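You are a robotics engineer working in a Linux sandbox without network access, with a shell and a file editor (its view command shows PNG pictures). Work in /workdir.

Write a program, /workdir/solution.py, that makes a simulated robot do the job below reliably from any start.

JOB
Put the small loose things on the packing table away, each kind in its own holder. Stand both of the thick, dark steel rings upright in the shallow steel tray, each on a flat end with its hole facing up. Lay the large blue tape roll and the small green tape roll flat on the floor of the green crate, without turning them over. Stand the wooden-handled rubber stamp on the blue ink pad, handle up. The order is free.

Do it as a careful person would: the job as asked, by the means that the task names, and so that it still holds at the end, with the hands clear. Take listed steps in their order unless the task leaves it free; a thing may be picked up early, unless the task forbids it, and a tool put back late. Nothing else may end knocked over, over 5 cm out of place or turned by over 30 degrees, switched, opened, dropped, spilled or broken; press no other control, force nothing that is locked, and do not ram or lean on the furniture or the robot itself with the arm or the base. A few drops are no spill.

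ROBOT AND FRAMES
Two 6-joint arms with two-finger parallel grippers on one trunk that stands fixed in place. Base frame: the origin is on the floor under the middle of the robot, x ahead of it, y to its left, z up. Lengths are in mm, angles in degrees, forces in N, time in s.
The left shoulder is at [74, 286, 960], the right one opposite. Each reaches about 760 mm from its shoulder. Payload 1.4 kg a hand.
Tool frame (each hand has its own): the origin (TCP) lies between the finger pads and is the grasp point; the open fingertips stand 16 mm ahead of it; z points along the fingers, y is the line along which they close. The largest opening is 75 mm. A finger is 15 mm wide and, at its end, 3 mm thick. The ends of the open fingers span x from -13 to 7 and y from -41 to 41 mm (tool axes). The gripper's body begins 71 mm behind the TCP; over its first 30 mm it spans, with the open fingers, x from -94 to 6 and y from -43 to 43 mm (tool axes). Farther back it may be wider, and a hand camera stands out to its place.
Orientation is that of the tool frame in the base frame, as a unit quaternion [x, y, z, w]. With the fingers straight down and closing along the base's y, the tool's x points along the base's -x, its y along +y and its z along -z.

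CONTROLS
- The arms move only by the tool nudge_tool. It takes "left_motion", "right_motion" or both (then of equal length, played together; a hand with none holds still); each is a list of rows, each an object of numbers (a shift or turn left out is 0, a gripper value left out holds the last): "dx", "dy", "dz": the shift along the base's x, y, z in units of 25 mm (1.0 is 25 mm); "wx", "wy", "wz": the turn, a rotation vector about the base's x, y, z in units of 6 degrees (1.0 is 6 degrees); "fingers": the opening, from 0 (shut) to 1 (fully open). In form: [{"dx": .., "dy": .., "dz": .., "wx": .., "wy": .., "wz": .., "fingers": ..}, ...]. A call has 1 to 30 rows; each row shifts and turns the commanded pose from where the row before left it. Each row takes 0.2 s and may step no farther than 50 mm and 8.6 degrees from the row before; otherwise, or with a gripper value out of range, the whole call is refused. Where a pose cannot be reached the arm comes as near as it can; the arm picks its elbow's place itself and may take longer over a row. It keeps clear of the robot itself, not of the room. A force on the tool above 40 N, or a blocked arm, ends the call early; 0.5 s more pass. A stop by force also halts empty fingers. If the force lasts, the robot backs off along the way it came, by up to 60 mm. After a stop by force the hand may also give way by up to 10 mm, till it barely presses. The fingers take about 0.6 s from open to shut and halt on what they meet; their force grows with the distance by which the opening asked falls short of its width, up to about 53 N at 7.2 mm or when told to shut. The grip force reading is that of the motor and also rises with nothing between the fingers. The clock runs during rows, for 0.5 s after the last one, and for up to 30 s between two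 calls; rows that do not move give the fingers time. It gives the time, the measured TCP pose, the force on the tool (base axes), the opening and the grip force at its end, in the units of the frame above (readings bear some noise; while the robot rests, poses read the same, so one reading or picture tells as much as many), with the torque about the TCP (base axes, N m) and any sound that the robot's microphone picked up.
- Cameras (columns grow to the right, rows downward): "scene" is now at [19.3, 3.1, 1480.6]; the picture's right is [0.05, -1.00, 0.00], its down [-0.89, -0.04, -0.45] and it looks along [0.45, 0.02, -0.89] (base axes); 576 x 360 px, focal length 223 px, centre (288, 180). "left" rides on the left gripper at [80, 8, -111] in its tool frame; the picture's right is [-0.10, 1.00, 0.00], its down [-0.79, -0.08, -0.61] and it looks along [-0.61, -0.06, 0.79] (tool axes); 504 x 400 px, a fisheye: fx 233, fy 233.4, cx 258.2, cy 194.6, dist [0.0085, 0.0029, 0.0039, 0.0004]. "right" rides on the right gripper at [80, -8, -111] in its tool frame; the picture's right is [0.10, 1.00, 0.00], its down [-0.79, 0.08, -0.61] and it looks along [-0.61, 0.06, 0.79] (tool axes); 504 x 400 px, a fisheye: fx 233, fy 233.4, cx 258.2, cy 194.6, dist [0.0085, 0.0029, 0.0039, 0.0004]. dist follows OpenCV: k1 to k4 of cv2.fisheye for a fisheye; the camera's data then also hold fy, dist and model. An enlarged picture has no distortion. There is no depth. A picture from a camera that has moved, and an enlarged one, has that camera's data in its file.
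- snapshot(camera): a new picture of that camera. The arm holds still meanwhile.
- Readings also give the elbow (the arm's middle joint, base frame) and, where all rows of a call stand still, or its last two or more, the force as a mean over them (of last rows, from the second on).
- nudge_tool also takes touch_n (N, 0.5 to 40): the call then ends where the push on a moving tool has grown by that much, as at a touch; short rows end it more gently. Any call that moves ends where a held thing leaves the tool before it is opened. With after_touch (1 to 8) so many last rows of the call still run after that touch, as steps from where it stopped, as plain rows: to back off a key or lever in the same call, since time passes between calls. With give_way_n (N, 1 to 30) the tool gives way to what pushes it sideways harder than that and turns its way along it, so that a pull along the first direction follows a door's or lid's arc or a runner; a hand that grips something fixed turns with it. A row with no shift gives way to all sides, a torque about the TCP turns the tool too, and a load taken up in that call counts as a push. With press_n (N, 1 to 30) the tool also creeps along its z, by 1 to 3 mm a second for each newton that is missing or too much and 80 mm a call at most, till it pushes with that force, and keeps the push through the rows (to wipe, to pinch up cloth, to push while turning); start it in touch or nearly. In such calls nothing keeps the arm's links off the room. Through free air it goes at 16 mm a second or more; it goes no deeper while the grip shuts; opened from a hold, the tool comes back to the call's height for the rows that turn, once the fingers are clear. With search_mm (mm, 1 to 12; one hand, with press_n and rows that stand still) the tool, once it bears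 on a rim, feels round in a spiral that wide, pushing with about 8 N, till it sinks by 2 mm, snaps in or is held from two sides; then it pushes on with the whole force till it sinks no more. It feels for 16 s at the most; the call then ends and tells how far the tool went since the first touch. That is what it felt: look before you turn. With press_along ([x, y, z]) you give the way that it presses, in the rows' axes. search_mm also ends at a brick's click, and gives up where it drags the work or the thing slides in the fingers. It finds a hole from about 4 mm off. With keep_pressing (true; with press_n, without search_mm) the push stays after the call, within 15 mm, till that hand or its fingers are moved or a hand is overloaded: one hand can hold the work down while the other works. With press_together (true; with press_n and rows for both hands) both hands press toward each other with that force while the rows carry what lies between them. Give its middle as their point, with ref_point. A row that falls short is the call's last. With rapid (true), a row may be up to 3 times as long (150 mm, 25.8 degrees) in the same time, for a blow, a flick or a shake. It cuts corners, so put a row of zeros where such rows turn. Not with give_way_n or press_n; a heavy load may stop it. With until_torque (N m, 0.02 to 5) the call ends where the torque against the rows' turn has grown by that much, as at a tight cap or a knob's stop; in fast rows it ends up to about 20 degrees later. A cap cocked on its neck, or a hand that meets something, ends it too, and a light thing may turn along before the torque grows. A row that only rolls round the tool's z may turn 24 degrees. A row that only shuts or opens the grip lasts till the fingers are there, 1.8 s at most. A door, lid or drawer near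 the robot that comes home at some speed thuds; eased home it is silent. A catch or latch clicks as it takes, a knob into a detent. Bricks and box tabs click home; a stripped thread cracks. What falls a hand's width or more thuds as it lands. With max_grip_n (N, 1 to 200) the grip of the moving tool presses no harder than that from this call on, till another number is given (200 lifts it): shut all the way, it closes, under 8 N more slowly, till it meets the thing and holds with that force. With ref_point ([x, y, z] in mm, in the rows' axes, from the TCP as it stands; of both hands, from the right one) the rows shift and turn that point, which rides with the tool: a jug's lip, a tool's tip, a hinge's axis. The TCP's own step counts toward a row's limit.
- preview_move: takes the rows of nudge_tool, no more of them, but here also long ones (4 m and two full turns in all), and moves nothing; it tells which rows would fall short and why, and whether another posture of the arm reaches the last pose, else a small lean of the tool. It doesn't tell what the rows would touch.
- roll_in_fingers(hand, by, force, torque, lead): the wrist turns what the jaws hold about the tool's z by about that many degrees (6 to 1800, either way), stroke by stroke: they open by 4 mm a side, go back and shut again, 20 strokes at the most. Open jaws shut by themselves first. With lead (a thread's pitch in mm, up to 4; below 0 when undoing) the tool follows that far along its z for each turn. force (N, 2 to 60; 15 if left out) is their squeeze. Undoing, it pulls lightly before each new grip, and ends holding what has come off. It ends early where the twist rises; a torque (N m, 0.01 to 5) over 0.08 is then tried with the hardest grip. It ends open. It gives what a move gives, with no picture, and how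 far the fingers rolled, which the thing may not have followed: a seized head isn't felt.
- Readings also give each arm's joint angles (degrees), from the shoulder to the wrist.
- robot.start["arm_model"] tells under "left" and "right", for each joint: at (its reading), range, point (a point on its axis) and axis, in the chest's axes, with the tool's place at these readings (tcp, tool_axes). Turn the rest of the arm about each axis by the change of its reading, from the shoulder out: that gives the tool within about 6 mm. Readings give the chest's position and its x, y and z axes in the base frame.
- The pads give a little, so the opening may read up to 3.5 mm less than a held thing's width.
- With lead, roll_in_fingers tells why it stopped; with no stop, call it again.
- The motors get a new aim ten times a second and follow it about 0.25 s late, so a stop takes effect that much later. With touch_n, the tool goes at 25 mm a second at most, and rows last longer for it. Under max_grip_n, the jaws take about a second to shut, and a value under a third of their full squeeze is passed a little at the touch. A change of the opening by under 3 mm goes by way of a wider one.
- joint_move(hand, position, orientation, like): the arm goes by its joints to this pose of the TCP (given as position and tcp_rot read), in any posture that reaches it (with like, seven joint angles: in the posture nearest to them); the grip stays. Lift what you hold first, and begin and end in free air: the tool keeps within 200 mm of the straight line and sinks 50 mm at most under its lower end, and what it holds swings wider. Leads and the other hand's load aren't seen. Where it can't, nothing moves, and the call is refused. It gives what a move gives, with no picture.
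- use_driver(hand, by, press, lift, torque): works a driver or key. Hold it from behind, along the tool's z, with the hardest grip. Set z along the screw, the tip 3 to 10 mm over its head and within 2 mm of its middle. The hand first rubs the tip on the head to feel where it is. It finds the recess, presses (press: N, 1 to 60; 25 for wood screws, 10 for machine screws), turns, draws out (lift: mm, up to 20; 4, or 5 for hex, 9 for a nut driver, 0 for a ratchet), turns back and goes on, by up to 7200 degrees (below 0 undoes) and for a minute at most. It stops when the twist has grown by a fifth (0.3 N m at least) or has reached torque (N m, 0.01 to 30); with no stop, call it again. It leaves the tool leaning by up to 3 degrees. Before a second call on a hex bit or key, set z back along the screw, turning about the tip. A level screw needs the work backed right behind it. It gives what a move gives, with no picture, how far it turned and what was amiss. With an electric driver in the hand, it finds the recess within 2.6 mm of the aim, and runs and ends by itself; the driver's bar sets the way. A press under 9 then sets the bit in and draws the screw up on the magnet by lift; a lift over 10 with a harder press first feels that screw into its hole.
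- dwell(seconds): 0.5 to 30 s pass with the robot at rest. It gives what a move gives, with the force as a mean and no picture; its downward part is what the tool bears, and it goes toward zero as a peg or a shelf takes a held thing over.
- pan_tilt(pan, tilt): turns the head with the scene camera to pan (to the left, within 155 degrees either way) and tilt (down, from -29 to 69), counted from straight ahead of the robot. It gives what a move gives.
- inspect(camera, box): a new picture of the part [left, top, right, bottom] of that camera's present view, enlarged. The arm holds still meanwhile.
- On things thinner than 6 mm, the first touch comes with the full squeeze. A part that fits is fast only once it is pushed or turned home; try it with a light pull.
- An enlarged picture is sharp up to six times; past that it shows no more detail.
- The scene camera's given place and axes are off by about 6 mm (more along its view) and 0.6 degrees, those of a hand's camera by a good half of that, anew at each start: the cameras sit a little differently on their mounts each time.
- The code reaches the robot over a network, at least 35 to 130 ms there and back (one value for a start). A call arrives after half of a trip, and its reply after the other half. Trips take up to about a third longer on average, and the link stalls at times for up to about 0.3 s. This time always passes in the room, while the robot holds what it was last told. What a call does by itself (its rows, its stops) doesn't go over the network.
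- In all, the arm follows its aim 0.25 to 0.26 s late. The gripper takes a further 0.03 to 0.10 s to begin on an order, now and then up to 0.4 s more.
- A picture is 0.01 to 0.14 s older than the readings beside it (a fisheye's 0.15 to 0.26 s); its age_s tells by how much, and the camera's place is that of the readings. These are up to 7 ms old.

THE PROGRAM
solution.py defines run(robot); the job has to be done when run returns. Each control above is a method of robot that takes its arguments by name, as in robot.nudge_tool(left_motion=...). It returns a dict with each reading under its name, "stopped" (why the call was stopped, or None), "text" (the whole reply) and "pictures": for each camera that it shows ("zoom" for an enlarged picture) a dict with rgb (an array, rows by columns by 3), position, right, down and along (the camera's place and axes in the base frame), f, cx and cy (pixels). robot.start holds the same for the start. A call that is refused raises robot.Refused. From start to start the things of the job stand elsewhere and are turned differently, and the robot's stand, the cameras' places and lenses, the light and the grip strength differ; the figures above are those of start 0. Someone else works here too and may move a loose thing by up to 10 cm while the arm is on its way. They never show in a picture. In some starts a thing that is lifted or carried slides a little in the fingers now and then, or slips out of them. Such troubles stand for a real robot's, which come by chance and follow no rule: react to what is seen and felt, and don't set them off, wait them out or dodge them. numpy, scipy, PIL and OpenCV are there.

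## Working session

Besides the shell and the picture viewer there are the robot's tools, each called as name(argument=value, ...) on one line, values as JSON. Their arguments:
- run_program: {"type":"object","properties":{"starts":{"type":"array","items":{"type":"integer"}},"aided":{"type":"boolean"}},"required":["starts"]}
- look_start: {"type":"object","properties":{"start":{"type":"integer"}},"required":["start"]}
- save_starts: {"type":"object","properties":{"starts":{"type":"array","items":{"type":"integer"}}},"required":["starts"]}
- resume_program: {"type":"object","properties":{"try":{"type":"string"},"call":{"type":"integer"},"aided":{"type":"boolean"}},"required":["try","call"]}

Start 0 reads:
t: 0.0
left_position: [269.3, 39.2, 937.5]
left_tcp_rot: [0.003, 1.0, -0.003, -0.001]
left_contact_force: [-0.7, 0.5, 0.4]
left_moment: [0.01, -0.02, 0.02]
left_opening: 74.9
left_gripper_force: 0.2
left_joint angles: [45.7, 20.4, 0.0, 90.2, 69.2, 89.6, 45.4]
left_elbow: [138.1, 220.0, 1206.8]
right_position: [255.1, -594.6, 936.8]
right_tcp_rot: [0.002, 1.0, -0.006, -0.001]
right_contact_force: [0.5, -0.6, 0.1]
right_moment: [0.0, 0.02, -0.01]
right_opening: 74.9
right_gripper_force: 0.0
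right_joint angles: [-50.7, 23.7, 0.0, 85.6, 70.1, 90.5, -50.5]
right_elbow: [140.1, -398.1, 1201.9]
chest position: [-0.0, 0.0, 960.1]
chest axes: [[1.0, 0.0, 0.0], [0.0, 1.0, 0.0], [0.0, 0.0, 1.0]]
head pan, tilt: [2.7, 63.3]
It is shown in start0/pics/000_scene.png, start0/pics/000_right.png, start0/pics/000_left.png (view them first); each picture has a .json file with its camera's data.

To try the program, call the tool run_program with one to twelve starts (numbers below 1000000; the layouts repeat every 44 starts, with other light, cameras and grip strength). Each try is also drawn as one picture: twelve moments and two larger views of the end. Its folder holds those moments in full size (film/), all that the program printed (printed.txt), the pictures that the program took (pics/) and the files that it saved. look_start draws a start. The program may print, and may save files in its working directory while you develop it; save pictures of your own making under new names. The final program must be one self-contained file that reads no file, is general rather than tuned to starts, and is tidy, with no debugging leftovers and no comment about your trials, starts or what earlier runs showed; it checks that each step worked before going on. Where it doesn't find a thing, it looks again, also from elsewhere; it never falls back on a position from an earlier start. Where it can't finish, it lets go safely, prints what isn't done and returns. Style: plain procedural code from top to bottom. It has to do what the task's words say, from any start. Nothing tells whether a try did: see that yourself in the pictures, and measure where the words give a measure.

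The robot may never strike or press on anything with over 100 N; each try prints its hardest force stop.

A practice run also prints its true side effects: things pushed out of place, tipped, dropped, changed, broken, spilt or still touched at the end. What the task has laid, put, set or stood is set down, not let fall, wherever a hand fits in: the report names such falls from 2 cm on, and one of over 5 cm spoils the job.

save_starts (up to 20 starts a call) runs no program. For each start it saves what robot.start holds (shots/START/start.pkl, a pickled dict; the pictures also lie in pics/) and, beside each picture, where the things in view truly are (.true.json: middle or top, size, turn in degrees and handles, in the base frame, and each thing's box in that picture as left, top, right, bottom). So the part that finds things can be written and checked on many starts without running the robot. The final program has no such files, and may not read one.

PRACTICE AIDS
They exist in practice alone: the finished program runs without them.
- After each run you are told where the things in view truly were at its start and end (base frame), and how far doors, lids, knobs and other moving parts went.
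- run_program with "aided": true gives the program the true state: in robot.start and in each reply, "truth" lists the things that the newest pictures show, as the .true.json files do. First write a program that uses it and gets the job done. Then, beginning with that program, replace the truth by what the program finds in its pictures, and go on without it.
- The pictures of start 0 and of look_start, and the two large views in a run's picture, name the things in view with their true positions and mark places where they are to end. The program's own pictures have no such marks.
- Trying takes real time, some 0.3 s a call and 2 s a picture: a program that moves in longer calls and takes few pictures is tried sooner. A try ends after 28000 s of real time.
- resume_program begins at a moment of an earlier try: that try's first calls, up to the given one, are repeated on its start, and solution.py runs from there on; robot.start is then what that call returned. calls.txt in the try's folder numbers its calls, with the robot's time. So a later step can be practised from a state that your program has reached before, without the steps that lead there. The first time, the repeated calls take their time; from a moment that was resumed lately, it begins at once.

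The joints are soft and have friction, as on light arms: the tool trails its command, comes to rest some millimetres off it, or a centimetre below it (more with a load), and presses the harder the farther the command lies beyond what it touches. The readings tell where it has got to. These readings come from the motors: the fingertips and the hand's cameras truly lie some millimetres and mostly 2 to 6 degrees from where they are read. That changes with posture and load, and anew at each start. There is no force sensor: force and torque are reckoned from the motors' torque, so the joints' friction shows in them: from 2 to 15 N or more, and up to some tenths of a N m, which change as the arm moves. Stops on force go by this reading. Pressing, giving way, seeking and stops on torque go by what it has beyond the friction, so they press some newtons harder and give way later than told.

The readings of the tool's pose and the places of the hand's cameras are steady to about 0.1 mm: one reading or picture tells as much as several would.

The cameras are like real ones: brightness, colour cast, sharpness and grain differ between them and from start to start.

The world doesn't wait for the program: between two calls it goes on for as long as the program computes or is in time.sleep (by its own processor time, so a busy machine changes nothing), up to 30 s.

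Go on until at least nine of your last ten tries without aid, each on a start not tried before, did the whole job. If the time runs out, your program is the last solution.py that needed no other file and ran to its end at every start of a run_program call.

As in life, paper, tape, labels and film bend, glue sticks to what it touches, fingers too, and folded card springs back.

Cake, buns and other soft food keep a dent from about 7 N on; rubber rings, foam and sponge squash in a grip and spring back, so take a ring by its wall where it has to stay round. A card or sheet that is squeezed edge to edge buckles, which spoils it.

```bash
cd /workdir; ls -laR . | head -50; cat start0/pics/*.json; nproc; free -g; python3 -c "import cv2, scipy, numpy; print(cv2.__version__, scipy.__version__, numpy.__version__)"; pip list 2>/dev/null
```

```text
.:
total 16
drwxr-xr-x  4 agent agent 4096 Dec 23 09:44 .
drwxr-xr-x 22 root  root  4096 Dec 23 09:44 ..
drwxr-xr-x  2 agent agent 4096 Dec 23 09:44 pics
drwxr-xr-x  3 agent agent 4096 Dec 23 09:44 start0

./pics:
total 8
drwxr-xr-x 2 agent agent 4096 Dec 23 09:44 .
drwxr-xr-x 4 agent agent 4096 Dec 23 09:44 ..

./start0:
total 12
drwxr-xr-x 3 agent agent 4096 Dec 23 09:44 .
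drwxr-xr-x 4 agent agent 4096 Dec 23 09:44 ..
drwxr-xr-x 2 agent agent 4096 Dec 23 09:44 pics

./start0/pics:
total 784
drwxr-xr-x 2 agent agent   4096 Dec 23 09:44 .
drwxr-xr-x 3 agent agent   4096 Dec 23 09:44 ..
-rw-r--r-- 1 agent agent    270 Jan  1  1970 000_left.json
-rw-r--r-- 1 agent agent 231032 Jan  1  1970 000_left.png
-rw-r--r-- 1 agent agent    270 Jan  1  1970 000_right.json
-rw-r--r-- 1 agent agent 291136 Jan  1  1970 000_right.png
-rw-r--r-- 1 agent agent    189 Jan  1  1970 000_scene.json
-rw-r--r-- 1 agent agent 251242 Jan  1  1970 000_scene.png
{"position": [189.1, 48.7, 1047.8], "right": [0.103, 0.9946, -0.0095], "down": [0.7872, -0.0757, 0.6121], "along": [0.608, -0.0706, -0.7907], "f": 233.0, "cx": 258.2, "cy": 194.6, "fy": 233.4, "dist": [0.0085, 0.0029, 0.0039, 0.0004], "model": "fisheye", "age_s": 0.253}{"position": [174.4, -599.7, 1047.3], "right": [-0.0922, 0.9956, -0.0146], "down": [0.7882, 0.082, 0.6099], "along": [0.6084, 0.0447, -0.7924], "f": 233.0, "cx": 258.2, "cy": 194.6, "fy": 233.4, "dist": [0.0085, 0.0029, 0.0039, 0.0004], "model": "fisheye", "age_s": 0.2}{"position": [19.3, 3.1, 1480.6], "right": [0.047, -0.9989, 0.0], "down": [-0.8925, -0.042, -0.449], "along": [0.4485, 0.0211, -0.8935], "f": 223.0, "cx": 288.0, "cy": 180.0, "age_s": 0.05}2
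               total        used        free      shared  buff/cache   available
Mem:               3           0           3           0           0           3
Swap:              0           0           0
4.12.0 1.16.1 2.3.5
```

View /workdir/start0/pics/000_scene.png

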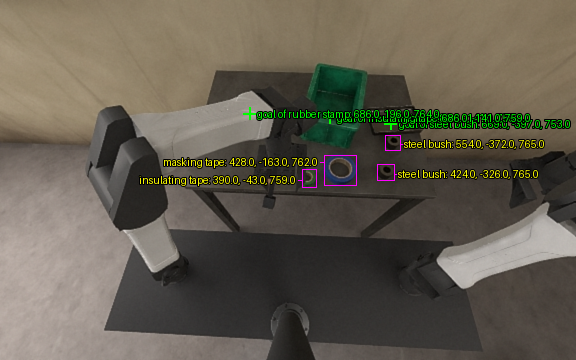

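View /workdir/start0/pics/000_right.png

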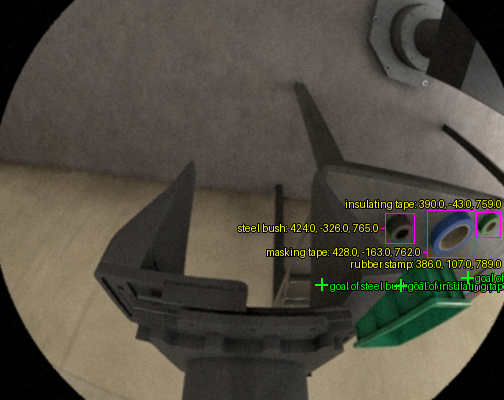

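View /workdir/start0/pics/000_left.png

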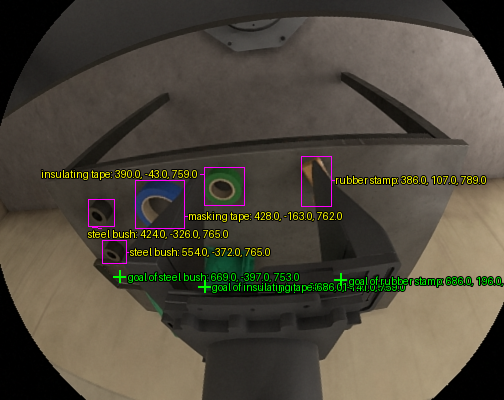

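save_starts(starts=[0,1,2,3,4,5,6,7,8,9,10,11,12,13,14,15,16,17,18,19])

```text
shots/0: start.pkl, pics/000_scene.true.json, pics/000_right.true.json, pics/000_left.true.json
shots/1: start.pkl, pics/000_scene.true.json, pics/000_right.true.json, pics/000_left.true.json
shots/2: start.pkl, pics/000_scene.true.json, pics/000_right.true.json, pics/000_left.true.json
shots/3: start.pkl, pics/000_scene.true.json, pics/000_right.true.json, pics/000_left.true.json
shots/4: start.pkl, pics/000_scene.true.json, pics/000_right.true.json, pics/000_left.true.json
shots/5: start.pkl, pics/000_scene.true.json, pics/000_right.true.json, pics/000_left.true.json
shots/6: start.pkl, pics/000_scene.true.json, pics/000_right.true.json, pics/000_left.true.json
shots/7: start.pkl, pics/000_scene.true.json, pics/000_right.true.json, pics/000_left.true.json
shots/8: start.pkl, pics/000_scene.true.json, pics/000_right.true.json, pics/000_left.true.json
shots/9: start.pkl, pics/000_scene.true.json, pics/000_right.true.json, pics/000_left.true.json
shots/10: start.pkl, pics/000_scene.true.json, pics/000_right.true.json, pics/000_left.true.json
shots/11: start.pkl, pics/000_scene.true.json, pics/000_right.true.json, pics/000_left.true.json
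shots/12: start.pkl, pics/000_scene.true.json, pics/000_right.true.json, pics/000_left.true.json
shots/13: start.pkl, pics/000_scene.true.json, pics/000_right.true.json, pics/000_left.true.json
shots/14: start.pkl, pics/000_scene.true.json, pics/000_right.true.json, pics/000_left.true.json
shots/15: start.pkl, pics/000_scene.true.json, pics/000_right.true.json, pics/000_left.true.json
shots/16: start.pkl, pics/000_scene.true.json, pics/000_right.true.json, pics/000_left.true.json
shots/17: start.pkl, pics/000_scene.true.json, pics/000_right.true.json, pics/000_left.true.json
shots/18: start.pkl, pics/000_scene.true.json, pics/000_right.true.json, pics/000_left.true.json
shots/19: start.pkl, pics/000_scene.true.json, pics/000_right.true.json, pics/000_left.true.json
```

look_start(start=1)

```text
t: 0.0
left_position: [271.5, 9.3, 975.3]
left_tcp_rot: [0.002, 1.0, -0.005, -0.001]
left_contact_force: [0.0, 0.8, -0.1]
left_moment: [0.02, -0.01, 0.04]
left_opening: 75.0
left_gripper_force: 0.1
left_joint angles: [48.5, 25.6, 0.0, 74.2, 79.9, 89.5, 48.3]
left_elbow: [149.0, 199.1, 1198.0]
right_position: [330.3, -308.7, 994.3]
right_tcp_rot: [-0.003, 1.0, 0.003, 0.002]
right_contact_force: [-0.9, 0.8, 0.0]
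right_moment: [-0.02, 0.03, 0.01]
right_opening: 75.0
right_gripper_force: 0.0
right_joint angles: [-1.7, 9.2, 0.0, 91.3, 79.3, 89.6, -2.1]
right_elbow: [122.0, -302.1, 1221.1]
chest position: [-0.1, 0.1, 960.0]
chest axes: [[1.0, -0.0004, 0.0], [0.0004, 1.0, 0.0], [0.0, 0.0, 1.0]]
head pan, tilt: [-5.0, 55.1]
pictures: runs/002_start1/pics/000_scene.png, runs/002_start1/pics/000_right.png, runs/002_start1/pics/000_left.png
```

save_starts(starts=[20,21,22,23,24,25,26,27,28,29,30,31,32,33,34,35,36,37,38,39])

```text
shots/20: start.pkl, pics/000_scene.true.json, pics/000_right.true.json, pics/000_left.true.json
shots/21: start.pkl, pics/000_scene.true.json, pics/000_right.true.json, pics/000_left.true.json
shots/22: start.pkl, pics/000_scene.true.json, pics/000_right.true.json, pics/000_left.true.json
shots/23: start.pkl, pics/000_scene.true.json, pics/000_right.true.json, pics/000_left.true.json
shots/24: start.pkl, pics/000_scene.true.json, pics/000_right.true.json, pics/000_left.true.json
shots/25: start.pkl, pics/000_scene.true.json, pics/000_right.true.json, pics/000_left.true.json
shots/26: start.pkl, pics/000_scene.true.json, pics/000_right.true.json, pics/000_left.true.json
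shots/27: start.pkl, pics/000_scene.true.json, pics/000_right.true.json, pics/000_left.true.json
shots/28: start.pkl, pics/000_scene.true.json, pics/000_right.true.json, pics/000_left.true.json
shots/29: start.pkl, pics/000_scene.true.json, pics/000_right.true.json, pics/000_left.true.json
shots/30: start.pkl, pics/000_scene.true.json, pics/000_right.true.json, pics/000_left.true.json
shots/31: start.pkl, pics/000_scene.true.json, pics/000_right.true.json, pics/000_left.true.json
shots/32: start.pkl, pics/000_scene.true.json, pics/000_right.true.json, pics/000_left.true.json
shots/33: start.pkl, pics/000_scene.true.json, pics/000_right.true.json, pics/000_left.true.json
shots/34: start.pkl, pics/000_scene.true.json, pics/000_right.true.json, pics/000_left.true.json
shots/35: start.pkl, pics/000_scene.true.json, pics/000_right.true.json, pics/000_left.true.json
shots/36: start.pkl, pics/000_scene.true.json, pics/000_right.true.json, pics/000_left.true.json
shots/37: start.pkl, pics/000_scene.true.json, pics/000_right.true.json, pics/000_left.true.json
shots/38: start.pkl, pics/000_scene.true.json, pics/000_right.true.json, pics/000_left.true.json
shots/39: start.pkl, pics/000_scene.true.json, pics/000_right.true.json, pics/000_left.true.json
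```

```bash
cd /workdir; ls shots/0 shots/0/pics; cat shots/0/pics/000_scene.true.json; echo; cat shots/1/pics/000_scene.true.json; python3 -c "
import pickle
d=pickle.load(open('shots/0/start.pkl','rb'))
for k,v in d.items():
    if k=='pictures':
        for c,p in v.items(): print(c,{a:(b if a!='rgb' else b.shape) for a,b in p.items()})
    else: print(k,repr(v))
"
```

```text
shots/0:
pics
start.pkl

shots/0/pics:
000_left.json
000_left.png
000_left.true.json
000_right.json
000_right.png
000_right.true.json
000_scene.json
000_scene.png
000_scene.true.json
{"time_s": 0.0, "things": [{"name": "steel bush", "centre": [554.0, -372.0, 765.0], "size": [48.0, 48.0, 30.0], "yaw": -2.0, "tilt": 0, "foot_top_z": [750.0, 780.0], "box": [385, 135, 400, 150]}, {"name": "steel tray", "top": [669.0, -397.0, 753.0], "size": [186.0, 116.0], "yaw": 96.0}, {"name": "steel bush", "centre": [424.0, -326.0, 765.0], "size": [48.0, 48.0, 30.0], "yaw": 70.0, "tilt": 0, "foot_top_z": [750.0, 780.0], "box": [377, 164, 394, 180]}, {"name": "masking tape", "centre": [428.0, -163.0, 762.0], "size": [112.0, 112.0, 25.0], "yaw": -69.0, "tilt": 0, "foot_top_z": [750.0, 775.0], "box": [324, 155, 356, 185]}, {"name": "bright green crate", "top": [686.0, -141.0, 759.0], "size": [260.0, 165.0], "yaw": 168.0}, {"name": "insulating tape", "centre": [390.0, -43.0, 759.0], "size": [62.0, 62.0, 19.0], "yaw": 171.0, "tilt": 0, "foot_top_z": [750.0, 769.0], "box": [302, 169, 316, 187]}, {"name": "rubber stamp", "centre": [386.0, 107.0, 789.0], "size": [62.0, 32.0, 78.0], "yaw": -153.0, "tilt": 0, "foot_top_z": [750.0, 828.0], "handles": [[386.0, 107.0, 811.0]]}, {"name": "ink pad", "top": [686.0, 196.0, 764.0], "size": [96.0, 58.0], "yaw": 65.0}]}
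{"time_s": 0.0, "things": [{"name": "steel bush", "centre": [404.0, -412.0, 765.0], "size": [48.0, 48.0, 30.0], "yaw": 154.0, "tilt": 0, "foot_top_z": [750.0, 780.0], "box": [397, 195, 417, 214]}, {"name": "steel tray", "top": [608.0, -397.0, 753.0], "size": [186.0, 116.0], "yaw": 4.0}, {"name": "steel bush", "centre": [382.0, -316.0, 765.0], "size": [48.0, 48.0, 30.0], "yaw": 172.0, "tilt": 0, "foot_top_z": [750.0, 780.0], "box": [369, 204, 388, 223]}, {"name": "masking tape", "centre": [393.0, -176.0, 762.0], "size": [112.0, 112.0, 25.0], "yaw": 8.0, "tilt": 0, "foot_top_z": [750.0, 775.0], "box": [312, 196, 351, 233]}, {"name": "insulating tape", "centre": [393.0, -28.0, 759.0], "size": [62.0, 62.0, 19.0], "yaw": -6.0, "tilt": 0, "foot_top_z": [750.0, 769.0], "box": [271, 209, 287, 230]}, {"name": "rubber stamp", "centre": [466.0, 45.0, 789.0], "size": [62.0, 32.0, 78.0], "yaw": 72.0, "tilt": 0, "foot_top_z": [750.0, 828.0], "handles": [[466.0, 45.0, 811.0]]}, {"name": "ink pad", "top": [675.0, 210.0, 764.0], "size": [96.0, 58.0], "yaw": 73.0}, {"name": "steel tray", "centre": [608.0, -397.0, 762.0], "size": [200.0, 130.0, 25.0], "yaw": 4.0, "tilt": 0, "foot_top_z": [750.0, 775.0], "box": [356, 130, 413, 181]}, {"name": "bright green crate", "centre": [670.0, -95.0, 815.0], "size": [300.0, 205.0, 130.0], "yaw": 173.0, "tilt": 0, "foot_top_z": [750.0, 880.0], "box": [265, 92, 330, 182]}]}stopped None
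text 't: 0.0\nleft_position: [269.3, 39.2, 937.5]\nleft_tcp_rot: [0.003, 1.0, -0.003, -0.001]\nleft_contact_force: [-0.7, 0.5, 0.4]\nleft_moment: [0.01, -0.02, 0.02]\nleft_opening: 74.9\nleft_gripper_force: 0.2\nleft_joint angles: [45.7, 20.4, 0.0, 90.2, 69.2, 89.6, 45.4]\nleft_elbow: [138.1, 220.0, 1206.8]\nright_position: [255.1, -594.6, 936.8]\nright_tcp_rot: [0.002, 1.0, -0.006, -0.001]\nright_contact_force: [0.5, -0.6, 0.1]\nright_moment: [0.0, 0.02, -0.01]\nright_opening: 74.9\nright_gripper_force: 0.0\nright_joint angles: [-50.7, 23.7, 0.0, 85.6, 70.1, 90.5, -50.5]\nright_elbow: [140.1, -398.1, 1201.9]\nchest position: [-0.0, 0.0, 960.1]\nchest axes: [[1.0, 0.0, 0.0], [0.0, 1.0, 0.0], [0.0, 0.0, 1.0]]\nhead pan, tilt: [2.7, 63.3]'
t 0.0
left_position [269.3, 39.2, 937.5]
left_tcp_rot [0.003, 1.0, -0.003, -0.001]
left_contact_force [-0.7, 0.5, 0.4]
left_moment [0.01, -0.02, 0.02]
left_opening 74.9
left_gripper_force 0.2
left_joint angles [45.7, 20.4, 0.0, 90.2, 69.2, 89.6, 45.4]
left_elbow [138.1, 220.0, 1206.8]
right_position [255.1, -594.6, 936.8]
right_tcp_rot [0.002, 1.0, -0.006, -0.001]
right_contact_force [0.5, -0.6, 0.1]
right_moment [0.0, 0.02, -0.01]
right_opening 74.9
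right_gripper_force 0.0
right_joint angles [-50.7, 23.7, 0.0, 85.6, 70.1, 90.5, -50.5]
right_elbow [140.1, -398.1, 1201.9]
chest position [-0.0, 0.0, 960.1]
chest axes [[1.0, 0.0, 0.0], [0.0, 1.0, 0.0], [0.0, 0.0, 1.0]]
head pan, tilt [2.7, 63.3]
scene {'position': array([  19.3,    3.1, 1480.6]), 'right': array([ 0.047 , -0.9989,  0.    ]), 'down': array([-0.8925, -0.042 , -0.449 ]), 'along': array([ 0.4485,  0.0211, -0.8935]), 'f': 223.0, 'cx': 288.0, 'cy': 180.0, 'age_s': 0.05, 'rgb': (360, 576, 3)}
right {'position': array([ 174.4, -599.7, 1047.3]), 'right': array([-0.0922,  0.9956, -0.0146]), 'down': array([0.7882, 0.082 , 0.6099]), 'along': array([ 0.6084,  0.0447, -0.7924]), 'f': 233.0, 'cx': 258.2, 'cy': 194.6, 'fy': 233.4, 'dist': array([0.0085, 0.0029, 0.0039, 0.0004]), 'model': 'fisheye', 'age_s': 0.2, 'rgb': (400, 504, 3)}
left {'position': array([ 189.1,   48.7, 1047.8]), 'right': array([ 0.103 ,  0.9946, -0.0095]), 'down': array([ 0.7872, -0.0757,  0.6121]), 'along': array([ 0.608 , -0.0706, -0.7907]), 'f': 233.0, 'cx': 258.2, 'cy': 194.6, 'fy': 233.4, 'dist': array([0.0085, 0.0029, 0.0039, 0.0004]), 'model': 'fisheye', 'age_s': 0.253, 'rgb': (400, 504, 3)}
arm_model {'left': {'at': [45.7, 20.41, 0.0, 90.16, 69.17, 89.65, 45.42], 'range': [[-148.0, 173.0], [-88.0, 118.0], [0.0, 0.0], [2.0, 175.0], [-88.0, 88.0], [2.0, 178.0], [-118.0, 118.0]], 'point': [[60.0, 300.0, -40.9], [74.0, 285.7, 0.0], [74.0, 285.7, 0.0], [138.3, 219.8, 247.4], [313.2, 40.5, 217.5], [341.0, 12.0, 143.7], [313.4, 40.0, 108.2]], 'axis': [[0.0, 0.0, -1.0], [0.7156, 0.6985, 0.0], [0.0, 0.0, 0.0], [0.7156, 0.6985, 0.0], [0.7156, 0.6985, 0.0], [0.6985, -0.7156, 0.0046], [0.0012, 0.0075, 1.0]], 'slides': [False, False, False, False, False, False, False], 'tcp': [269.2, 39.3, -22.7], 'tool_axes':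 [[-1.0, 0.0049, 0.0012], [0.0049, 1.0, -0.0076], [-0.0012, -0.0075, -1.0]]}, 'right': {'at': [-50.72, 23.74, 0.0, 85.61, 70.12, 90.54, -50.45], 'range': [[-148.0, 173.0], [-88.0, 118.0], [0.0, 0.0], [2.0, 175.0], [-88.0, 88.0], [2.0, 178.0], [-118.0, 118.0]], 'point': [[60.0, -300.0, -40.9], [72.7, -315.5, 0.0], [72.7, -315.5, 0.0], [140.0, -397.7, 241.7], [298.9, -592.0, 217.1], [324.3, -623.2, 143.4], [299.3, -593.0, 107.8]], 'axis': [[0.0, 0.0, 1.0], [0.774, 0.6332, 0.0], [0.0, 0.0, 0.0], [0.774, 0.6332, 0.0], [0.774, 0.6332, 0.0], [-0.6331, 0.774, -0.0092], [-0.0014, -0.013, -0.9999]], 'slides': [False, False, False, False, False, False, False], 'tcp': [255.1, -594.5, -23.2], 'tool_axes': [[-1.0, 0.0047, 0.0014], [0.0047, 0.9999, -0.013], [-0.0014, -0.013, -0.9999]]}}
```

View /workdir/runs/002_start1/pics/000_scene.png

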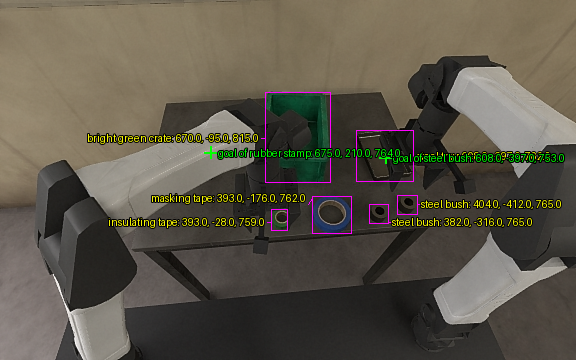

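```bash
cd /workdir; cat > tab.py <<'E'
import json,pickle,glob,numpy as np
for s in range(40):
    d=pickle.load(open(f'shots/{s}/start.pkl','rb'))
    T={}
    for c in ['scene','left','right']:
        for t in json.load(open(f'shots/{s}/pics/000_{c}.true.json'))['things']:
            p=t.get('centre',t.get('top'))
            T[(t['name'],round(p[0]),round(p[1]))]=t if (t['name'],round(p[0]),round(p[1])) not in T or 'centre' in t else T[(t['name'],round(p[0]),round(p[1]))]
    print(s,'L',[int(x) for x in d['left_position']],'R',[int(x) for x in d['right_position']],d['head pan, tilt'],d['chest position'],d['chest axes'][0])
    print('    ',' | '.join(f"{k[0].split()[-1] if 'tape' not in k[0] else k[0][:4]} {k[1]},{k[2]} y{int(t['yaw'])}" for k,t in sorted(T.items())))
    for k,t in T.items():
        globals().setdefault('S',{}).setdefault(k[0],set()).add((tuple(t['size']),tuple(t.get('foot_top_z',[t.get('top',[0,0,0])[2]])),t.get('tilt')))
for k,v in S.items(): print(k,v)
E
python3 tab.py
```

```text
0 L [269, 39, 937] R [255, -594, 936] [2.7, 63.3] [-0.0, 0.0, 960.1] [1.0, 0.0, 0.0]
     crate 686,-141 y168 | pad 686,196 y65 | insu 390,-43 y171 | mask 428,-163 y-69 | stamp 386,107 y-153 | bush 424,-326 y70 | bush 554,-372 y-2 | tray 669,-397 y96
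1 L [271, 9, 975] R [330, -308, 994] [-5.0, 55.1] [-0.1, 0.1, 960.0] [1.0, -0.0004, 0.0]
     crate 670,-95 y173 | pad 675,210 y73 | insu 393,-28 y-6 | mask 393,-176 y8 | stamp 466,45 y72 | bush 382,-316 y172 | bush 404,-412 y154 | tray 608,-397 y4
2 L [274, 2, 937] R [320, -230, 1019] [-27.1, 67.5] [0.0, -0.1, 960.2] [1.0, -0.0004, 0.0]
     crate 570,-170 y-90 | pad 569,215 y2 | pad 571,179 y2 | insu 462,51 y20 | mask 361,-88 y136 | stamp 316,150 y-123 | bush 327,-303 y118 | bush 406,-426 y-162 | tray 552,-399 y1
3 L [271, 4, 937] R [301, -255, 1006] [-5.7, 55.3] [-0.0, 0.2, 959.8] [1.0, -0.0004, 0.0]
     crate 615,-148 y-98 | pad 543,163 y-132 | pad 570,139 y-132 | insu 427,54 y-93 | mask 400,-181 y81 | stamp 394,147 y132 | bush 392,-386 y-140 | bush 474,-391 y105 | tray 633,-416 y-164
4 L [314, 109, 990] R [290, -565, 938] [-5.4, 58.3] [-0.1, 0.0, 960.0] [1.0, -0.0004, 0.0]
     crate 753,-117 y2 | insu 423,151 y-88 | mask 450,-18 y-71 | stamp 566,168 y33 | bush 508,-336 y104 | bush 557,-178 y-170 | tray 695,-373 y-102
5 L [308, 124, 970] R [342, -194, 936] [10.6, 55.3] [-0.1, -0.0, 960.0] [1.0, -0.0004, 0.0]
     crate 657,21 y-123 | pad 554,315 y164 | pad 564,350 y164 | insu 296,144 y138 | mask 390,-8 y-67 | stamp 293,370 y-13 | bush 351,-396 y-43 | bush 356,-168 y123 | tray 563,-312 y-15
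6 L [267, 50, 979] R [303, -136, 997] [-15.3, 61.5] [-0.1, -0.1, 960.0] [1.0, -0.0004, 0.0]
     crate 649,-12 y161 | pad 609,242 y-80 | insu 364,93 y-13 | mask 380,-31 y164 | stamp 427,260 y5 | bush 317,-194 y-83 | bush 420,-372 y121
7 L [259, 80, 1013] R [326, -217, 989] [-15.3, 55.2] [0.1, -0.0, 960.1] [1.0, -0.0004, 0.0]
     crate 592,-62 y104 | pad 464,300 y3 | pad 466,264 y3 | insu 405,76 y-171 | mask 358,-82 y33 | stamp 356,153 y147 | bush 329,-210 y-163 | bush 357,-347 y-135 | tray 529,-362 y-96
8 L [314, 108, 937] R [340, -199, 936] [-3.2, 61.4] [0.0, 0.0, 960.0] [1.0, -0.0004, 0.0]
     crate 716,48 y-5 | pad 612,303 y-39 | pad 634,332 y-39 | insu 478,119 y132 | mask 372,-43 y-170 | stamp 356,129 y46 | bush 354,-375 y99 | bush 429,-255 y-14 | tray 658,-315 y-159
9 L [269, 47, 997] R [225, -503, 974] [3.9, 56.1] [-0.1, 0.0, 960.0] [1.0, -0.0004, 0.0]
     crate 620,-93 y-90 | insu 420,94 y-51 | mask 398,-121 y153 | stamp 387,278 y54 | bush 401,-278 y42 | bush 419,-415 y-27 | tray 645,-363 y-93
10 L [326, 78, 937] R [272, -576, 937] [-13.9, 62.0] [0.2, 0.1, 960.1] [1.0, -0.0004, 0.0]
     crate 654,-46 y-25 | pad 482,243 y100 | pad 518,249 y100 | insu 335,53 y-9 | mask 350,-81 y-63 | stamp 351,203 y-151 | bush 346,-386 y46 | bush 386,-225 y55 | tray 549,-359 y46
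11 L [369, 136, 938] R [316, -104, 937] [-4.0, 54.3] [-0.0, 0.0, 960.0] [1.0, -0.0004, 0.0]
     crate 616,71 y174 | pad 559,296 y176 | pad 562,332 y176 | insu 364,152 y-16 | mask 348,20 y-11 | stamp 391,243 y67 | bush 330,-207 y-78 | bush 435,-100 y76 | tray 639,-218 y-145
12 L [280, 182, 1011] R [280, -434, 972] [-2.8, 67.5] [-0.1, 0.1, 960.1] [1.0, -0.0004, 0.0]
     crate 602,53 y-88 | pad 634,299 y-2 | insu 342,180 y-87 | mask 344,33 y179 | stamp 492,305 y-58 | bush 352,-138 y-19 | bush 449,-41 y-71 | tray 539,-251 y-77
13 L [300, 148, 999] R [356, -168, 936] [4.2, 65.7] [0.1, 0.0, 960.0] [1.0, -0.0004, 0.0]
     crate 643,-7 y-38 | pad 575,270 y-48 | pad 602,294 y-48 | insu 373,226 y-75 | mask 358,18 y78 | stamp 425,320 y114 | bush 317,-174 y-98 | bush 320,-310 y83 | tray 609,-315 y117
14 L [313, 117, 960] R [292, -561, 938] [1.0, 58.0] [0.0, -0.1, 960.1] [1.0, 0.0, 0.0]
     crate 777,-107 y-178 | pad 764,200 y-40 | insu 558,131 y-76 | mask 488,-76 y-161 | stamp 549,312 y170 | bush 457,-224 y125 | bush 463,-341 y-127 | tray 707,-376 y107
15 L [325, 78, 937] R [237, -484, 1021] [1.3, 61.0] [0.0, 0.0, 960.0] [1.0, -0.0004, 0.0]
     crate 736,3 y-81 | pad 579,295 y130 | pad 607,318 y130 | insu 348,125 y-120 | mask 335,-28 y-11 | stamp 340,229 y66 | bush 377,-389 y-91 | bush 392,-226 y-149 | tray 619,-404 y-57
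16 L [315, 107, 989] R [252, -476, 1020] [-16.3, 54.5] [0.0, 0.1, 960.1] [1.0, -0.0004, 0.0]
     crate 679,-41 y-180 | pad 700,297 y-162 | insu 538,162 y-131 | mask 392,46 y-31 | stamp 468,275 y-30 | bush 348,-159 y-46 | bush 477,-257 y91 | tray 693,-338 y-111
17 L [273, -2, 937] R [276, -279, 1012] [-11.1, 51.6] [0.0, -0.1, 960.0] [1.0, 0.0, 0.0]
     crate 698,-156 y17 | pad 512,188 y170 | pad 518,224 y170 | insu 332,-16 y61 | mask 372,-185 y-173 | stamp 381,129 y64 | bush 326,-405 y-149 | bush 332,-293 y-13 | tray 522,-391 y174
18 L [295, 155, 972] R [317, -99, 965] [-2.4, 50.8] [0.1, -0.0, 959.9] [1.0, -0.0004, 0.0]
     crate 631,50 y-90 | pad 587,314 y-113 | pad 620,300 y-113 | insu 477,262 y-113 | mask 451,6 y174 | stamp 446,399 y30 | bush 415,-135 y-6 | bush 475,-326 y24 | tray 625,-273 y77
19 L [327, 73, 937] R [298, -149, 970] [-4.8, 66.4] [-0.1, -0.1, 959.8] [1.0, -0.0004, 0.0]
     crate 641,-50 y-90 | pad 628,266 y63 | insu 392,102 y-57 | mask 376,-55 y67 | stamp 447,227 y-97 | bush 455,-425 y54 | bush 467,-175 y171
20 L [314, 109, 937] R [235, -490, 981] [-11.4, 48.2] [0.0, 0.0, 959.9] [1.0, -0.0004, 0.0]
     crate 726,-132 y175 | pad 787,260 y135 | insu 377,20 y-178 | mask 489,28 y-86 | stamp 478,266 y-93 | bush 374,-197 y51 | bush 505,-340 y77 | tray 717,-373 y94
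21 L [323, 86, 936] R [394, -215, 936] [12.1, 59.9] [-0.2, -0.2, 959.9] [1.0, -0.0004, 0.0]
     crate 616,-50 y-90 | pad 570,214 y33 | pad 590,183 y33 | insu 406,174 y6 | mask 426,-50 y180 | stamp 390,320 y-31 | bush 341,-155 y119 | bush 404,-346 y-132 | tray 644,-392 y149
22 L [273, -2, 937] R [281, -275, 936] [-28.6, 63.3] [-0.0, 0.2, 959.9] [1.0, -0.0004, 0.0]
     crate 588,-154 y105 | pad 549,151 y45 | pad 575,125 y45 | insu 289,10 y118 | mask 284,-182 y97 | stamp 292,192 y97 | bush 298,-387 y-58 | bush 309,-307 y175 | tray 487,-431 y-13
23 L [364, 153, 937] R [271, -450, 1014] [15.8, 59.0] [0.1, 0.0, 959.9] [1.0, 0.0, 0.0]
     crate 570,82 y-90 | pad 562,339 y107 | pad 597,350 y107 | insu 357,220 y-38 | mask 372,67 y28 | stamp 408,314 y-39 | bush 347,-94 y127 | bush 365,-263 y57 | tray 635,-246 y37
24 L [331, 217, 936] R [317, -100, 970] [26.2, 56.6] [-0.0, -0.1, 959.9] [1.0, -0.0004, 0.0]
     crate 594,53 y1 | pad 641,315 y-161 | pad 652,281 y-161 | insu 335,256 y-62 | mask 334,114 y-5 | stamp 307,418 y104 | bush 323,-119 y-95 | bush 445,-128 y-54 | tray 601,-180 y-82
25 L [295, 154, 1011] R [261, -70, 968] [-2.3, 63.4] [-0.1, 0.1, 960.0] [1.0, 0.0, 0.0]
     crate 694,53 y-180 | pad 669,366 y-178 | insu 444,222 y46 | mask 406,69 y-100 | stamp 383,347 y61 | bush 380,-310 y71 | bush 392,-93 y-74
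26 L [270, 44, 936] R [345, -191, 936] [5.3, 57.6] [0.1, -0.0, 959.8] [1.0, -0.0004, 0.0]
     crate 682,3 y169 | pad 518,301 y148 | pad 537,332 y148 | insu 352,46 y60 | mask 431,-97 y-79 | stamp 434,143 y27 | bush 349,-288 y-110 | bush 460,-388 y146 | tray 609,-266 y178
27 L [272, 22, 937] R [313, -240, 1018] [4.7, 55.4] [0.1, -0.0, 960.0] [1.0, -0.0004, 0.0]
     crate 655,-66 y-111 | pad 465,299 y-172 | pad 470,263 y-172 | insu 352,-6 y-10 | mask 314,-150 y-99 | stamp 303,191 y-114 | bush 295,-380 y179 | bush 329,-297 y-122 | tray 452,-373 y95
28 L [303, 140, 1004] R [310, -123, 967] [15.9, 57.8] [-0.2, 0.1, 959.8] [1.0, -0.0004, 0.0]
     crate 570,69 y-90 | pad 563,322 y104 | insu 392,208 y-86 | mask 368,41 y-107 | stamp 397,293 y-85 | bush 363,-159 y-169 | bush 371,-323 y-150 | tray 552,-239 y-64
29 L [269, 38, 937] R [298, -256, 990] [-10.1, 55.1] [-0.1, 0.0, 959.9] [1.0, -0.0004, 0.0]
     crate 595,-176 y174 | pad 517,256 y28 | pad 534,224 y28 | insu 282,-18 y-134 | mask 352,-140 y180 | stamp 334,138 y-31 | bush 326,-299 y30 | bush 338,-393 y81 | tray 480,-372 y180
30 L [264, 74, 982] R [380, -248, 936] [-9.1, 59.7] [-0.1, 0.1, 960.1] [1.0, -0.0004, 0.0]
     crate 727,-46 y178 | pad 652,236 y-65 | insu 409,162 y110 | mask 396,5 y-6 | stamp 431,364 y139 | bush 374,-98 y-88 | bush 503,-350 y171 | tray 691,-332 y17
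31 L [310, 121, 965] R [307, -125, 978] [0.1, 64.3] [-0.0, 0.2, 959.9] [1.0, -0.0004, 0.0]
     crate 622,-15 y-6 | pad 583,308 y39 | pad 606,279 y39 | insu 280,163 y161 | mask 352,28 y180 | stamp 350,266 y-94 | bush 366,-120 y-180 | bush 376,-403 y39 | tray 527,-269 y-74
32 L [273, 11, 937] R [277, -279, 1005] [-17.0, 68.8] [-0.0, 0.1, 960.0] [1.0, 0.0, 0.0]
     crate 625,-139 y158 | pad 613,160 y43 | pad 638,133 y43 | insu 289,35 y148 | mask 314,-111 y153 | stamp 427,151 y126 | bush 299,-347 y-63 | bush 360,-246 y-146 | tray 458,-399 y174
33 L [365, 151, 937] R [314, -541, 937] [4.3, 57.7] [0.1, 0.2, 960.0] [1.0, -0.0004, 0.0]
     crate 756,-36 y-173 | pad 668,240 y-77 | pad 703,248 y-77 | insu 527,166 y14 | mask 513,-21 y6 | stamp 456,253 y116 | bush 397,-174 y-145 | bush 534,-211 y-149 | tray 718,-292 y105
34 L [320, 98, 936] R [292, -161, 1015] [-4.3, 67.9] [0.1, -0.1, 960.1] [1.0, -0.0004, 0.0]
     crate 597,22 y95 | pad 429,254 y-22 | pad 442,288 y-22 | insu 370,96 y83 | mask 312,-62 y75 | stamp 285,218 y122 | bush 323,-270 y172 | bush 441,-123 y8 | tray 517,-259 y-12
35 L [272, -3, 938] R [316, -234, 957] [-25.0, 55.0] [0.1, -0.0, 960.1] [1.0, -0.0004, 0.0]
     crate 667,-216 y11 | pad 661,149 y-11 | insu 368,55 y-180 | mask 416,-111 y-16 | stamp 471,42 y151 | bush 400,-303 y30 | bush 401,-420 y-32 | tray 580,-428 y180
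36 L [311, 123, 993] R [309, -122, 996] [19.1, 54.7] [0.2, 0.1, 959.9] [1.0, -0.0004, 0.0]
     crate 612,67 y84 | pad 496,296 y-87 | pad 532,298 y-87 | insu 360,208 y168 | mask 391,85 y7 | stamp 396,319 y35 | bush 325,-150 y-87 | bush 413,-151 y153 | tray 566,-264 y107
37 L [265, 59, 1005] R [366, -250, 936] [5.7, 67.5] [-0.0, 0.1, 960.1] [1.0, -0.0004, 0.0]
     crate 570,-86 y-90 | pad 481,158 y-105 | pad 516,149 y-105 | insu 338,46 y-123 | mask 340,-81 y9 | stamp 373,286 y80 | bush 334,-339 y-13 | bush 337,-253 y-25 | tray 576,-376 y40
38 L [259, 88, 1001] R [363, -150, 936] [8.3, 67.4] [-0.0, -0.2, 960.0] [1.0, -0.0004, 0.0]
     crate 675,5 y24 | pad 479,229 y-4 | pad 482,265 y-4 | insu 358,122 y-89 | mask 366,7 y-75 | stamp 339,222 y105 | bush 319,-109 y-132 | bush 334,-221 y-169 | tray 530,-251 y180
39 L [267, 49, 971] R [231, -493, 1006] [-21.4, 66.9] [-0.2, 0.1, 959.9] [1.0, -0.0004, 0.0]
     crate 575,-50 y-90 | insu 388,93 y96 | mask 385,-50 y180 | stamp 368,221 y21 | bush 373,-156 y-127 | bush 452,-259 y-61 | tray 525,-438 y-7
steel bush {((48.0, 48.0, 30.0), (750.0, 780.0), 0)}
steel tray {((186.0, 116.0), (753.0,), None), ((200.0, 130.0, 25.0), (750.0, 775.0), 0)}
masking tape {((112.0, 112.0, 25.0), (750.0, 775.0), 0)}
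bright green crate {((260.0, 165.0), (759.0,), None), ((300.0, 205.0, 130.0), (750.0, 880.0), 0)}
insulating tape {((62.0, 62.0, 19.0), (750.0, 769.0), 0)}
rubber stamp {((62.0, 32.0, 78.0), (750.0, 828.0), 0)}
ink pad {((96.0, 58.0), (764.0,), None), ((110.0, 144.0, 16.0), (750.0, 766.0), 0)}
```

```bash
cd /workdir; mkdir -p tmp; python3 -c "
import pickle,numpy as np,cv2
ims=[pickle.load(open(f'shots/{s}/start.pkl','rb'))['pictures']['scene']['rgb'] for s in range(12)]
g=np.vstack([np.hstack(ims[i*3:i*3+3]) for i in range(4)])
cv2.imwrite('tmp/g.png',g[...,::-1])
"
```

```text
(no output)
```

View /workdir/tmp/g.png

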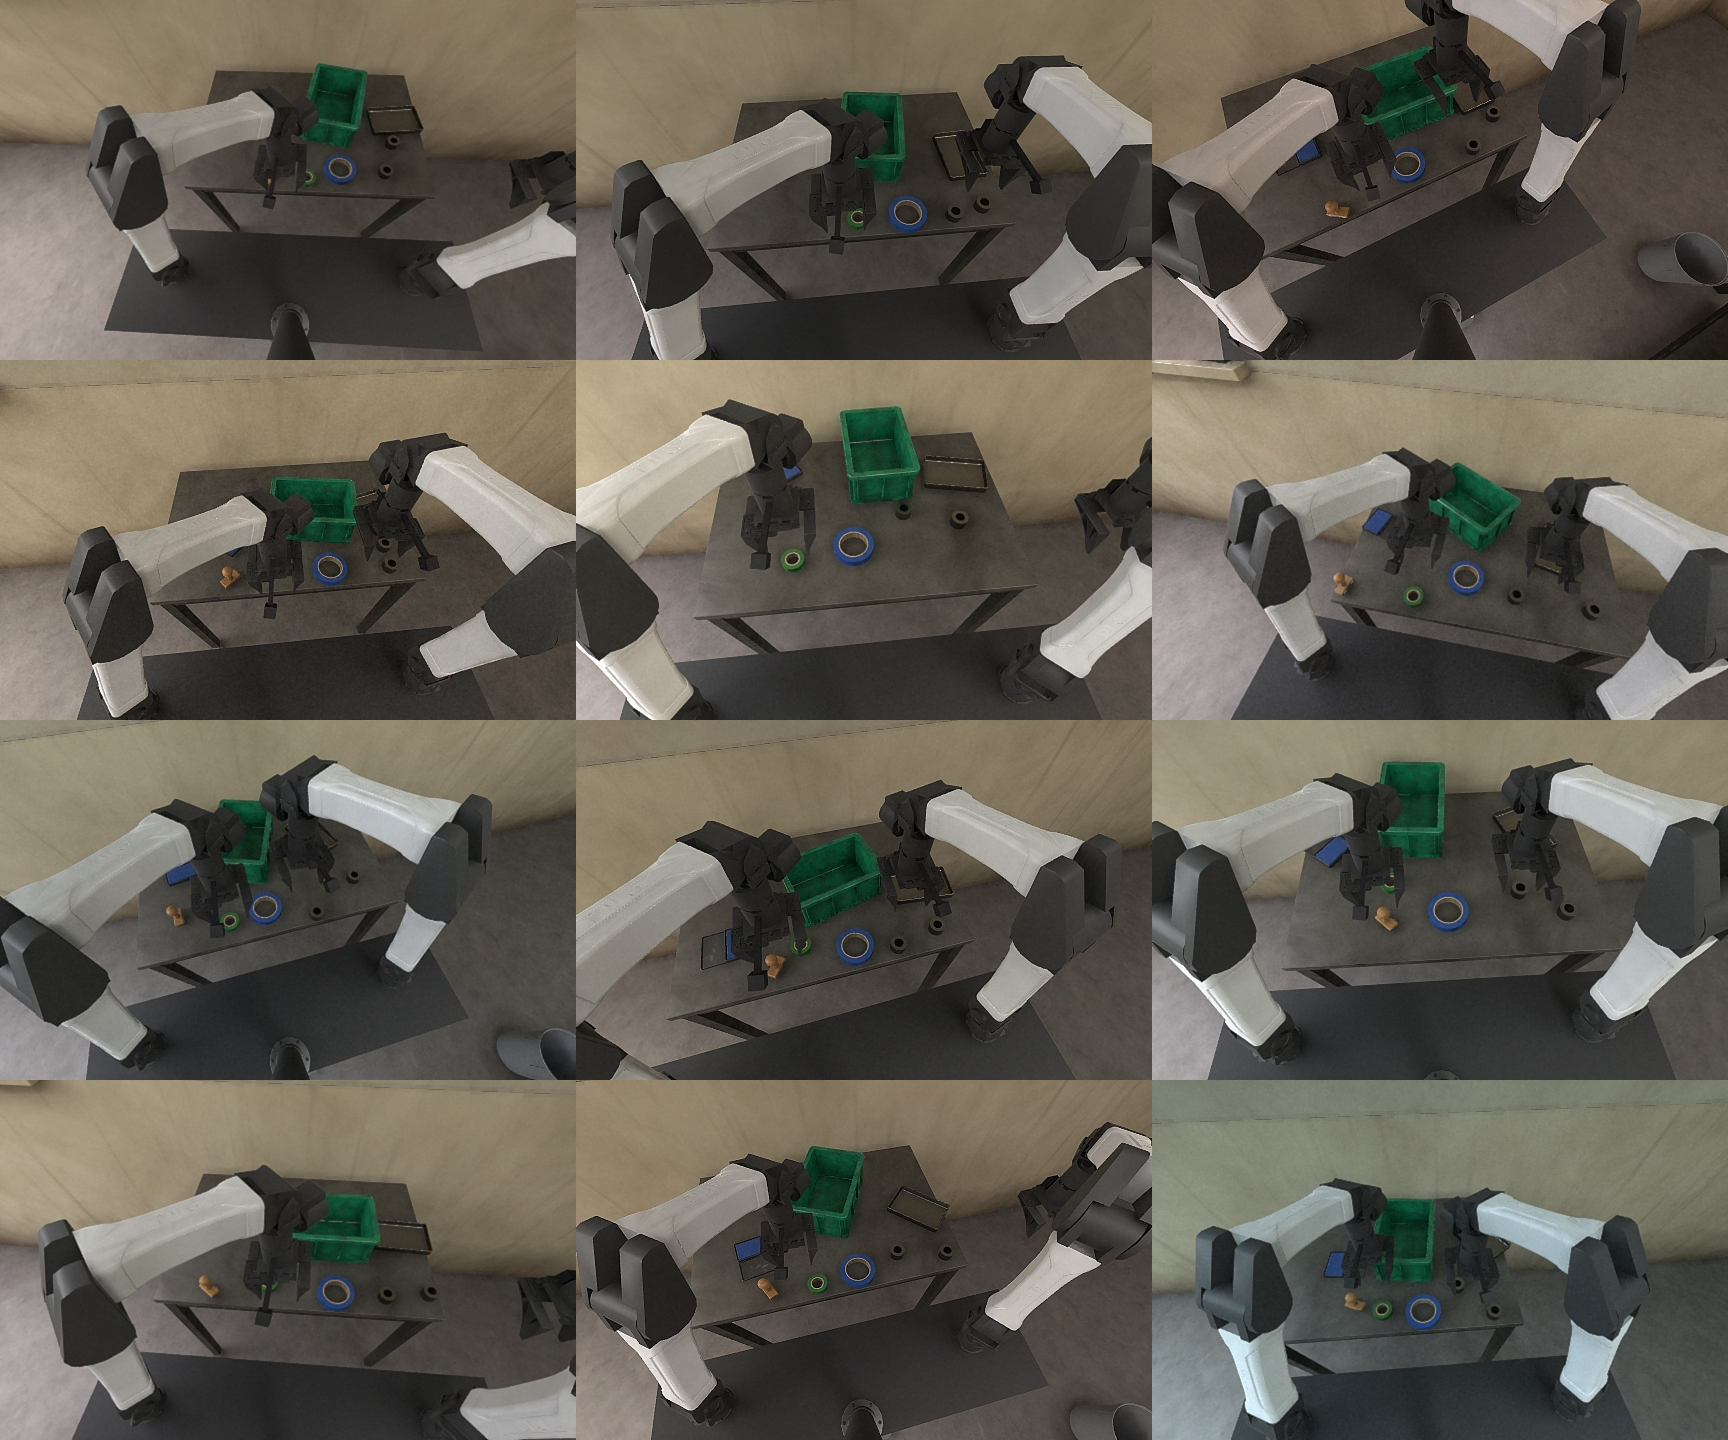

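```bash
cd /workdir; cat > kin.py <<'E'
import numpy as np
from scipy.spatial.transform import Rotation as Rot
IDX=[0,1,3,4,5,6]
def rodr(a,t):
    K=np.array([[0,-a[2],a[1]],[a[2],0,-a[0]],[-a[1],a[0],0]])
    return np.eye(3)+np.sin(t)*K+(1-np.cos(t))*K@K
def make(start,hand):
    m=start['arm_model'][hand]
    C=np.array(start['chest axes']).T; c=np.array(start['chest position'])
    ax=np.array(m['axis'])[IDX]@C.T; ax/=np.linalg.norm(ax,axis=1)[:,None]
    R=Rot.from_matrix(C@np.array(m['tool_axes']).T).as_matrix()
    return dict(at=np.array(m['at'])[IDX],rng=np.array(m['range'])[IDX],pt=np.array(m['point'])[IDX]@C.T+c,ax=ax,tcp=C@np.array(m['tcp'])+c,R=R)
def fk(m,q,full=False):
    R=np.eye(3);t=np.zeros(3);P=[];A=[]
    for i in range(6):
        P.append(R@m['pt'][i]+t);A.append(R@m['ax'][i])
        r=rodr(m['ax'][i],np.radians(q[i]-m['at'][i]))
        t=t+R@(m['pt'][i]-r@m['pt'][i]);R=R@r
    if full: return R@m['tcp']+t,R@m['R'],np.array(P),np.array(A)
    return R@m['tcp']+t,R@m['R']
def ik(m,p,R,q0=None,n=40):
    q=np.array(m['at'] if q0 is None else q0,float)
    for _ in range(n):
        pp,RR,P,A=fk(m,q,True)
        e=np.r_[p-pp,200*Rot.from_matrix(R@RR.T).as_rotvec()]
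        if np.linalg.norm(e)<0.1:break
        J=np.vstack([np.cross(A,pp-P).T,200*A.T])
        d=np.degrees(J.T@np.linalg.solve(J@J.T+50*np.eye(6),e))
        q=np.clip(q+d*min(1,20/np.abs(d).max()),m['rng'][:,0],m['rng'][:,1])
    return q,np.linalg.norm(e)
def down(yaw=0,tilt=0):
    return Rot.from_euler('z',yaw,degrees=True).as_matrix()@Rot.from_euler('y',-tilt,degrees=True).as_matrix()@np.diag([-1.,1,-1])
E
python3 -c "
from kin import *
import pickle
np.set_printoptions(precision=1,suppress=True)
d=pickle.load(open('shots/0/start.pkl','rb'));d1=pickle.load(open('shots/1/start.pkl','rb'))
for h in ['left','right']:
    m=make(d,h)
    print(fk(m,np.array(d1[h+'_joint angles'])[IDX])[0],d1[h+'_position'])
    p,R,P,A=fk(m,[0,0,90,90,90,0],True);print(p,R,P,A,sep='\n')
"
cat > solution.py <<'E'
import numpy as np, pickle
from scipy.spatial.transform import Rotation as Rot
np.set_printoptions(precision=1,suppress=True)
def down(yaw=0,tilt=0):
    return Rot.from_euler('z',yaw,degrees=True).as_matrix()@Rot.from_euler('y',-tilt,degrees=True).as_matrix()@np.diag([-1.,1,-1])
S={}
def pose(h,r=None):
    r=r or S['r']
    return np.array(r[h+'_position']),Rot.from_quat(r[h+'_tcp_rot']).as_matrix()
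def rows(h,p,R,step=30):
    p0,R0=pose(h)
    d=np.array(p)-p0;w=np.degrees(Rot.from_matrix(R@R0.T).as_rotvec())
    n=int(max(1,np.ceil(np.linalg.norm(d)/step),np.ceil(np.linalg.norm(w)/6)))
    return [dict(zip(['dx','dy','dz','wx','wy','wz'],map(float,np.r_[d/25/n,w/6/n])))]*n
def go(robot,h,p,R):
    r=robot.nudge_tool(**{h+'_motion':rows(h,p,R)});S['r']=r
    pp,RR=pose(h)
    print(h,'t',r['t'],'err',pp-p,np.degrees(Rot.from_matrix(RR@R.T).as_rotvec()),r['stopped'],r[h+'_joint angles'],r[h+'_contact_force'],list(r['pictures']))
    return r
def run(robot):
    S['r']=robot.start
    r=go(robot,'left',[200,600,1000],down(60))
    print(r['text'])
    go(robot,'right',[200,-600,1000],down(-60))
    go(robot,'right',[200,-600,1000],down(-60))
    go(robot,'right',[200,-600,1000],down(-60))
    for i in range(3):
        r=robot.nudge_tool(right_motion=[{}]);print(r['t'],r['right_position'])
    S['r']=r
    r=robot.pan_tilt(pan=0,tilt=54);print(r['text'],list(r['pictures']))
    r=robot.snapshot(camera='scene');print(r['text'],r.keys())
    r=robot.inspect(camera='scene',box=[180,110,400,250]);print(r['text'],{k:(v if k!='rgb' else v.shape) for k,v in r['pictures']['zoom'].items()})
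    r=robot.inspect(camera='scene',box=[280,150,380,250]);print(r['text'],{k:(v if k!='rgb' else v.shape) for k,v in r['pictures']['zoom'].items()})
    # view the right gripper from the head
    go(robot,'right',[330,-200,1000],down(0))
    r=robot.inspect(camera='right',box=[60,100,400,380]);print(r['text'],{k:(v if k!='rgb' else v.shape) for k,v in r['pictures']['zoom'].items()})
    print(robot.preview_move(right_motion=[{'dx':20}])['text'])
E
```

```text
[271.3   9.4 975.5] [271.5, 9.3, 975.3]
[ 281.   300.  1043.8]
[[-1. -0. -0.]
 [-0.  1. -0.]
 [ 0. -0. -1.]]
[[  60.   300.   919.2]
 [  80.   300.   960.1]
 [  80.   300.  1224.1]
 [ 325.   300.  1284.1]
 [ 364.5  300.  1210.1]
 [ 325.   300.  1174.8]]
[[ 0.  0. -1.]
 [-0.  1.  0.]
 [-0.  1. -0.]
 [-0.  1. -0.]
 [ 1.  0.  0.]
 [ 0. -0.  1.]]
[ 330.7 -308.4  994.5] [330.3, -308.7, 994.3]
[ 280.9 -299.9 1043.7]
[[-1. -0. -0.]
 [-0.  1.  0.]
 [ 0.  0. -1.]]
[[  60.  -300.   919.2]
 [  80.  -300.   960.1]
 [  80.  -299.9 1224.1]
 [ 325.  -300.  1284.1]
 [ 364.5 -300.  1210. ]
 [ 325.  -299.9 1174.8]]
[[ 0.  0.  1.]
 [-0.  1.  0.]
 [-0.  1.  0.]
 [-0.  1. -0.]
 [-1. -0.  0.]
 [-0.  0. -1.]]
```

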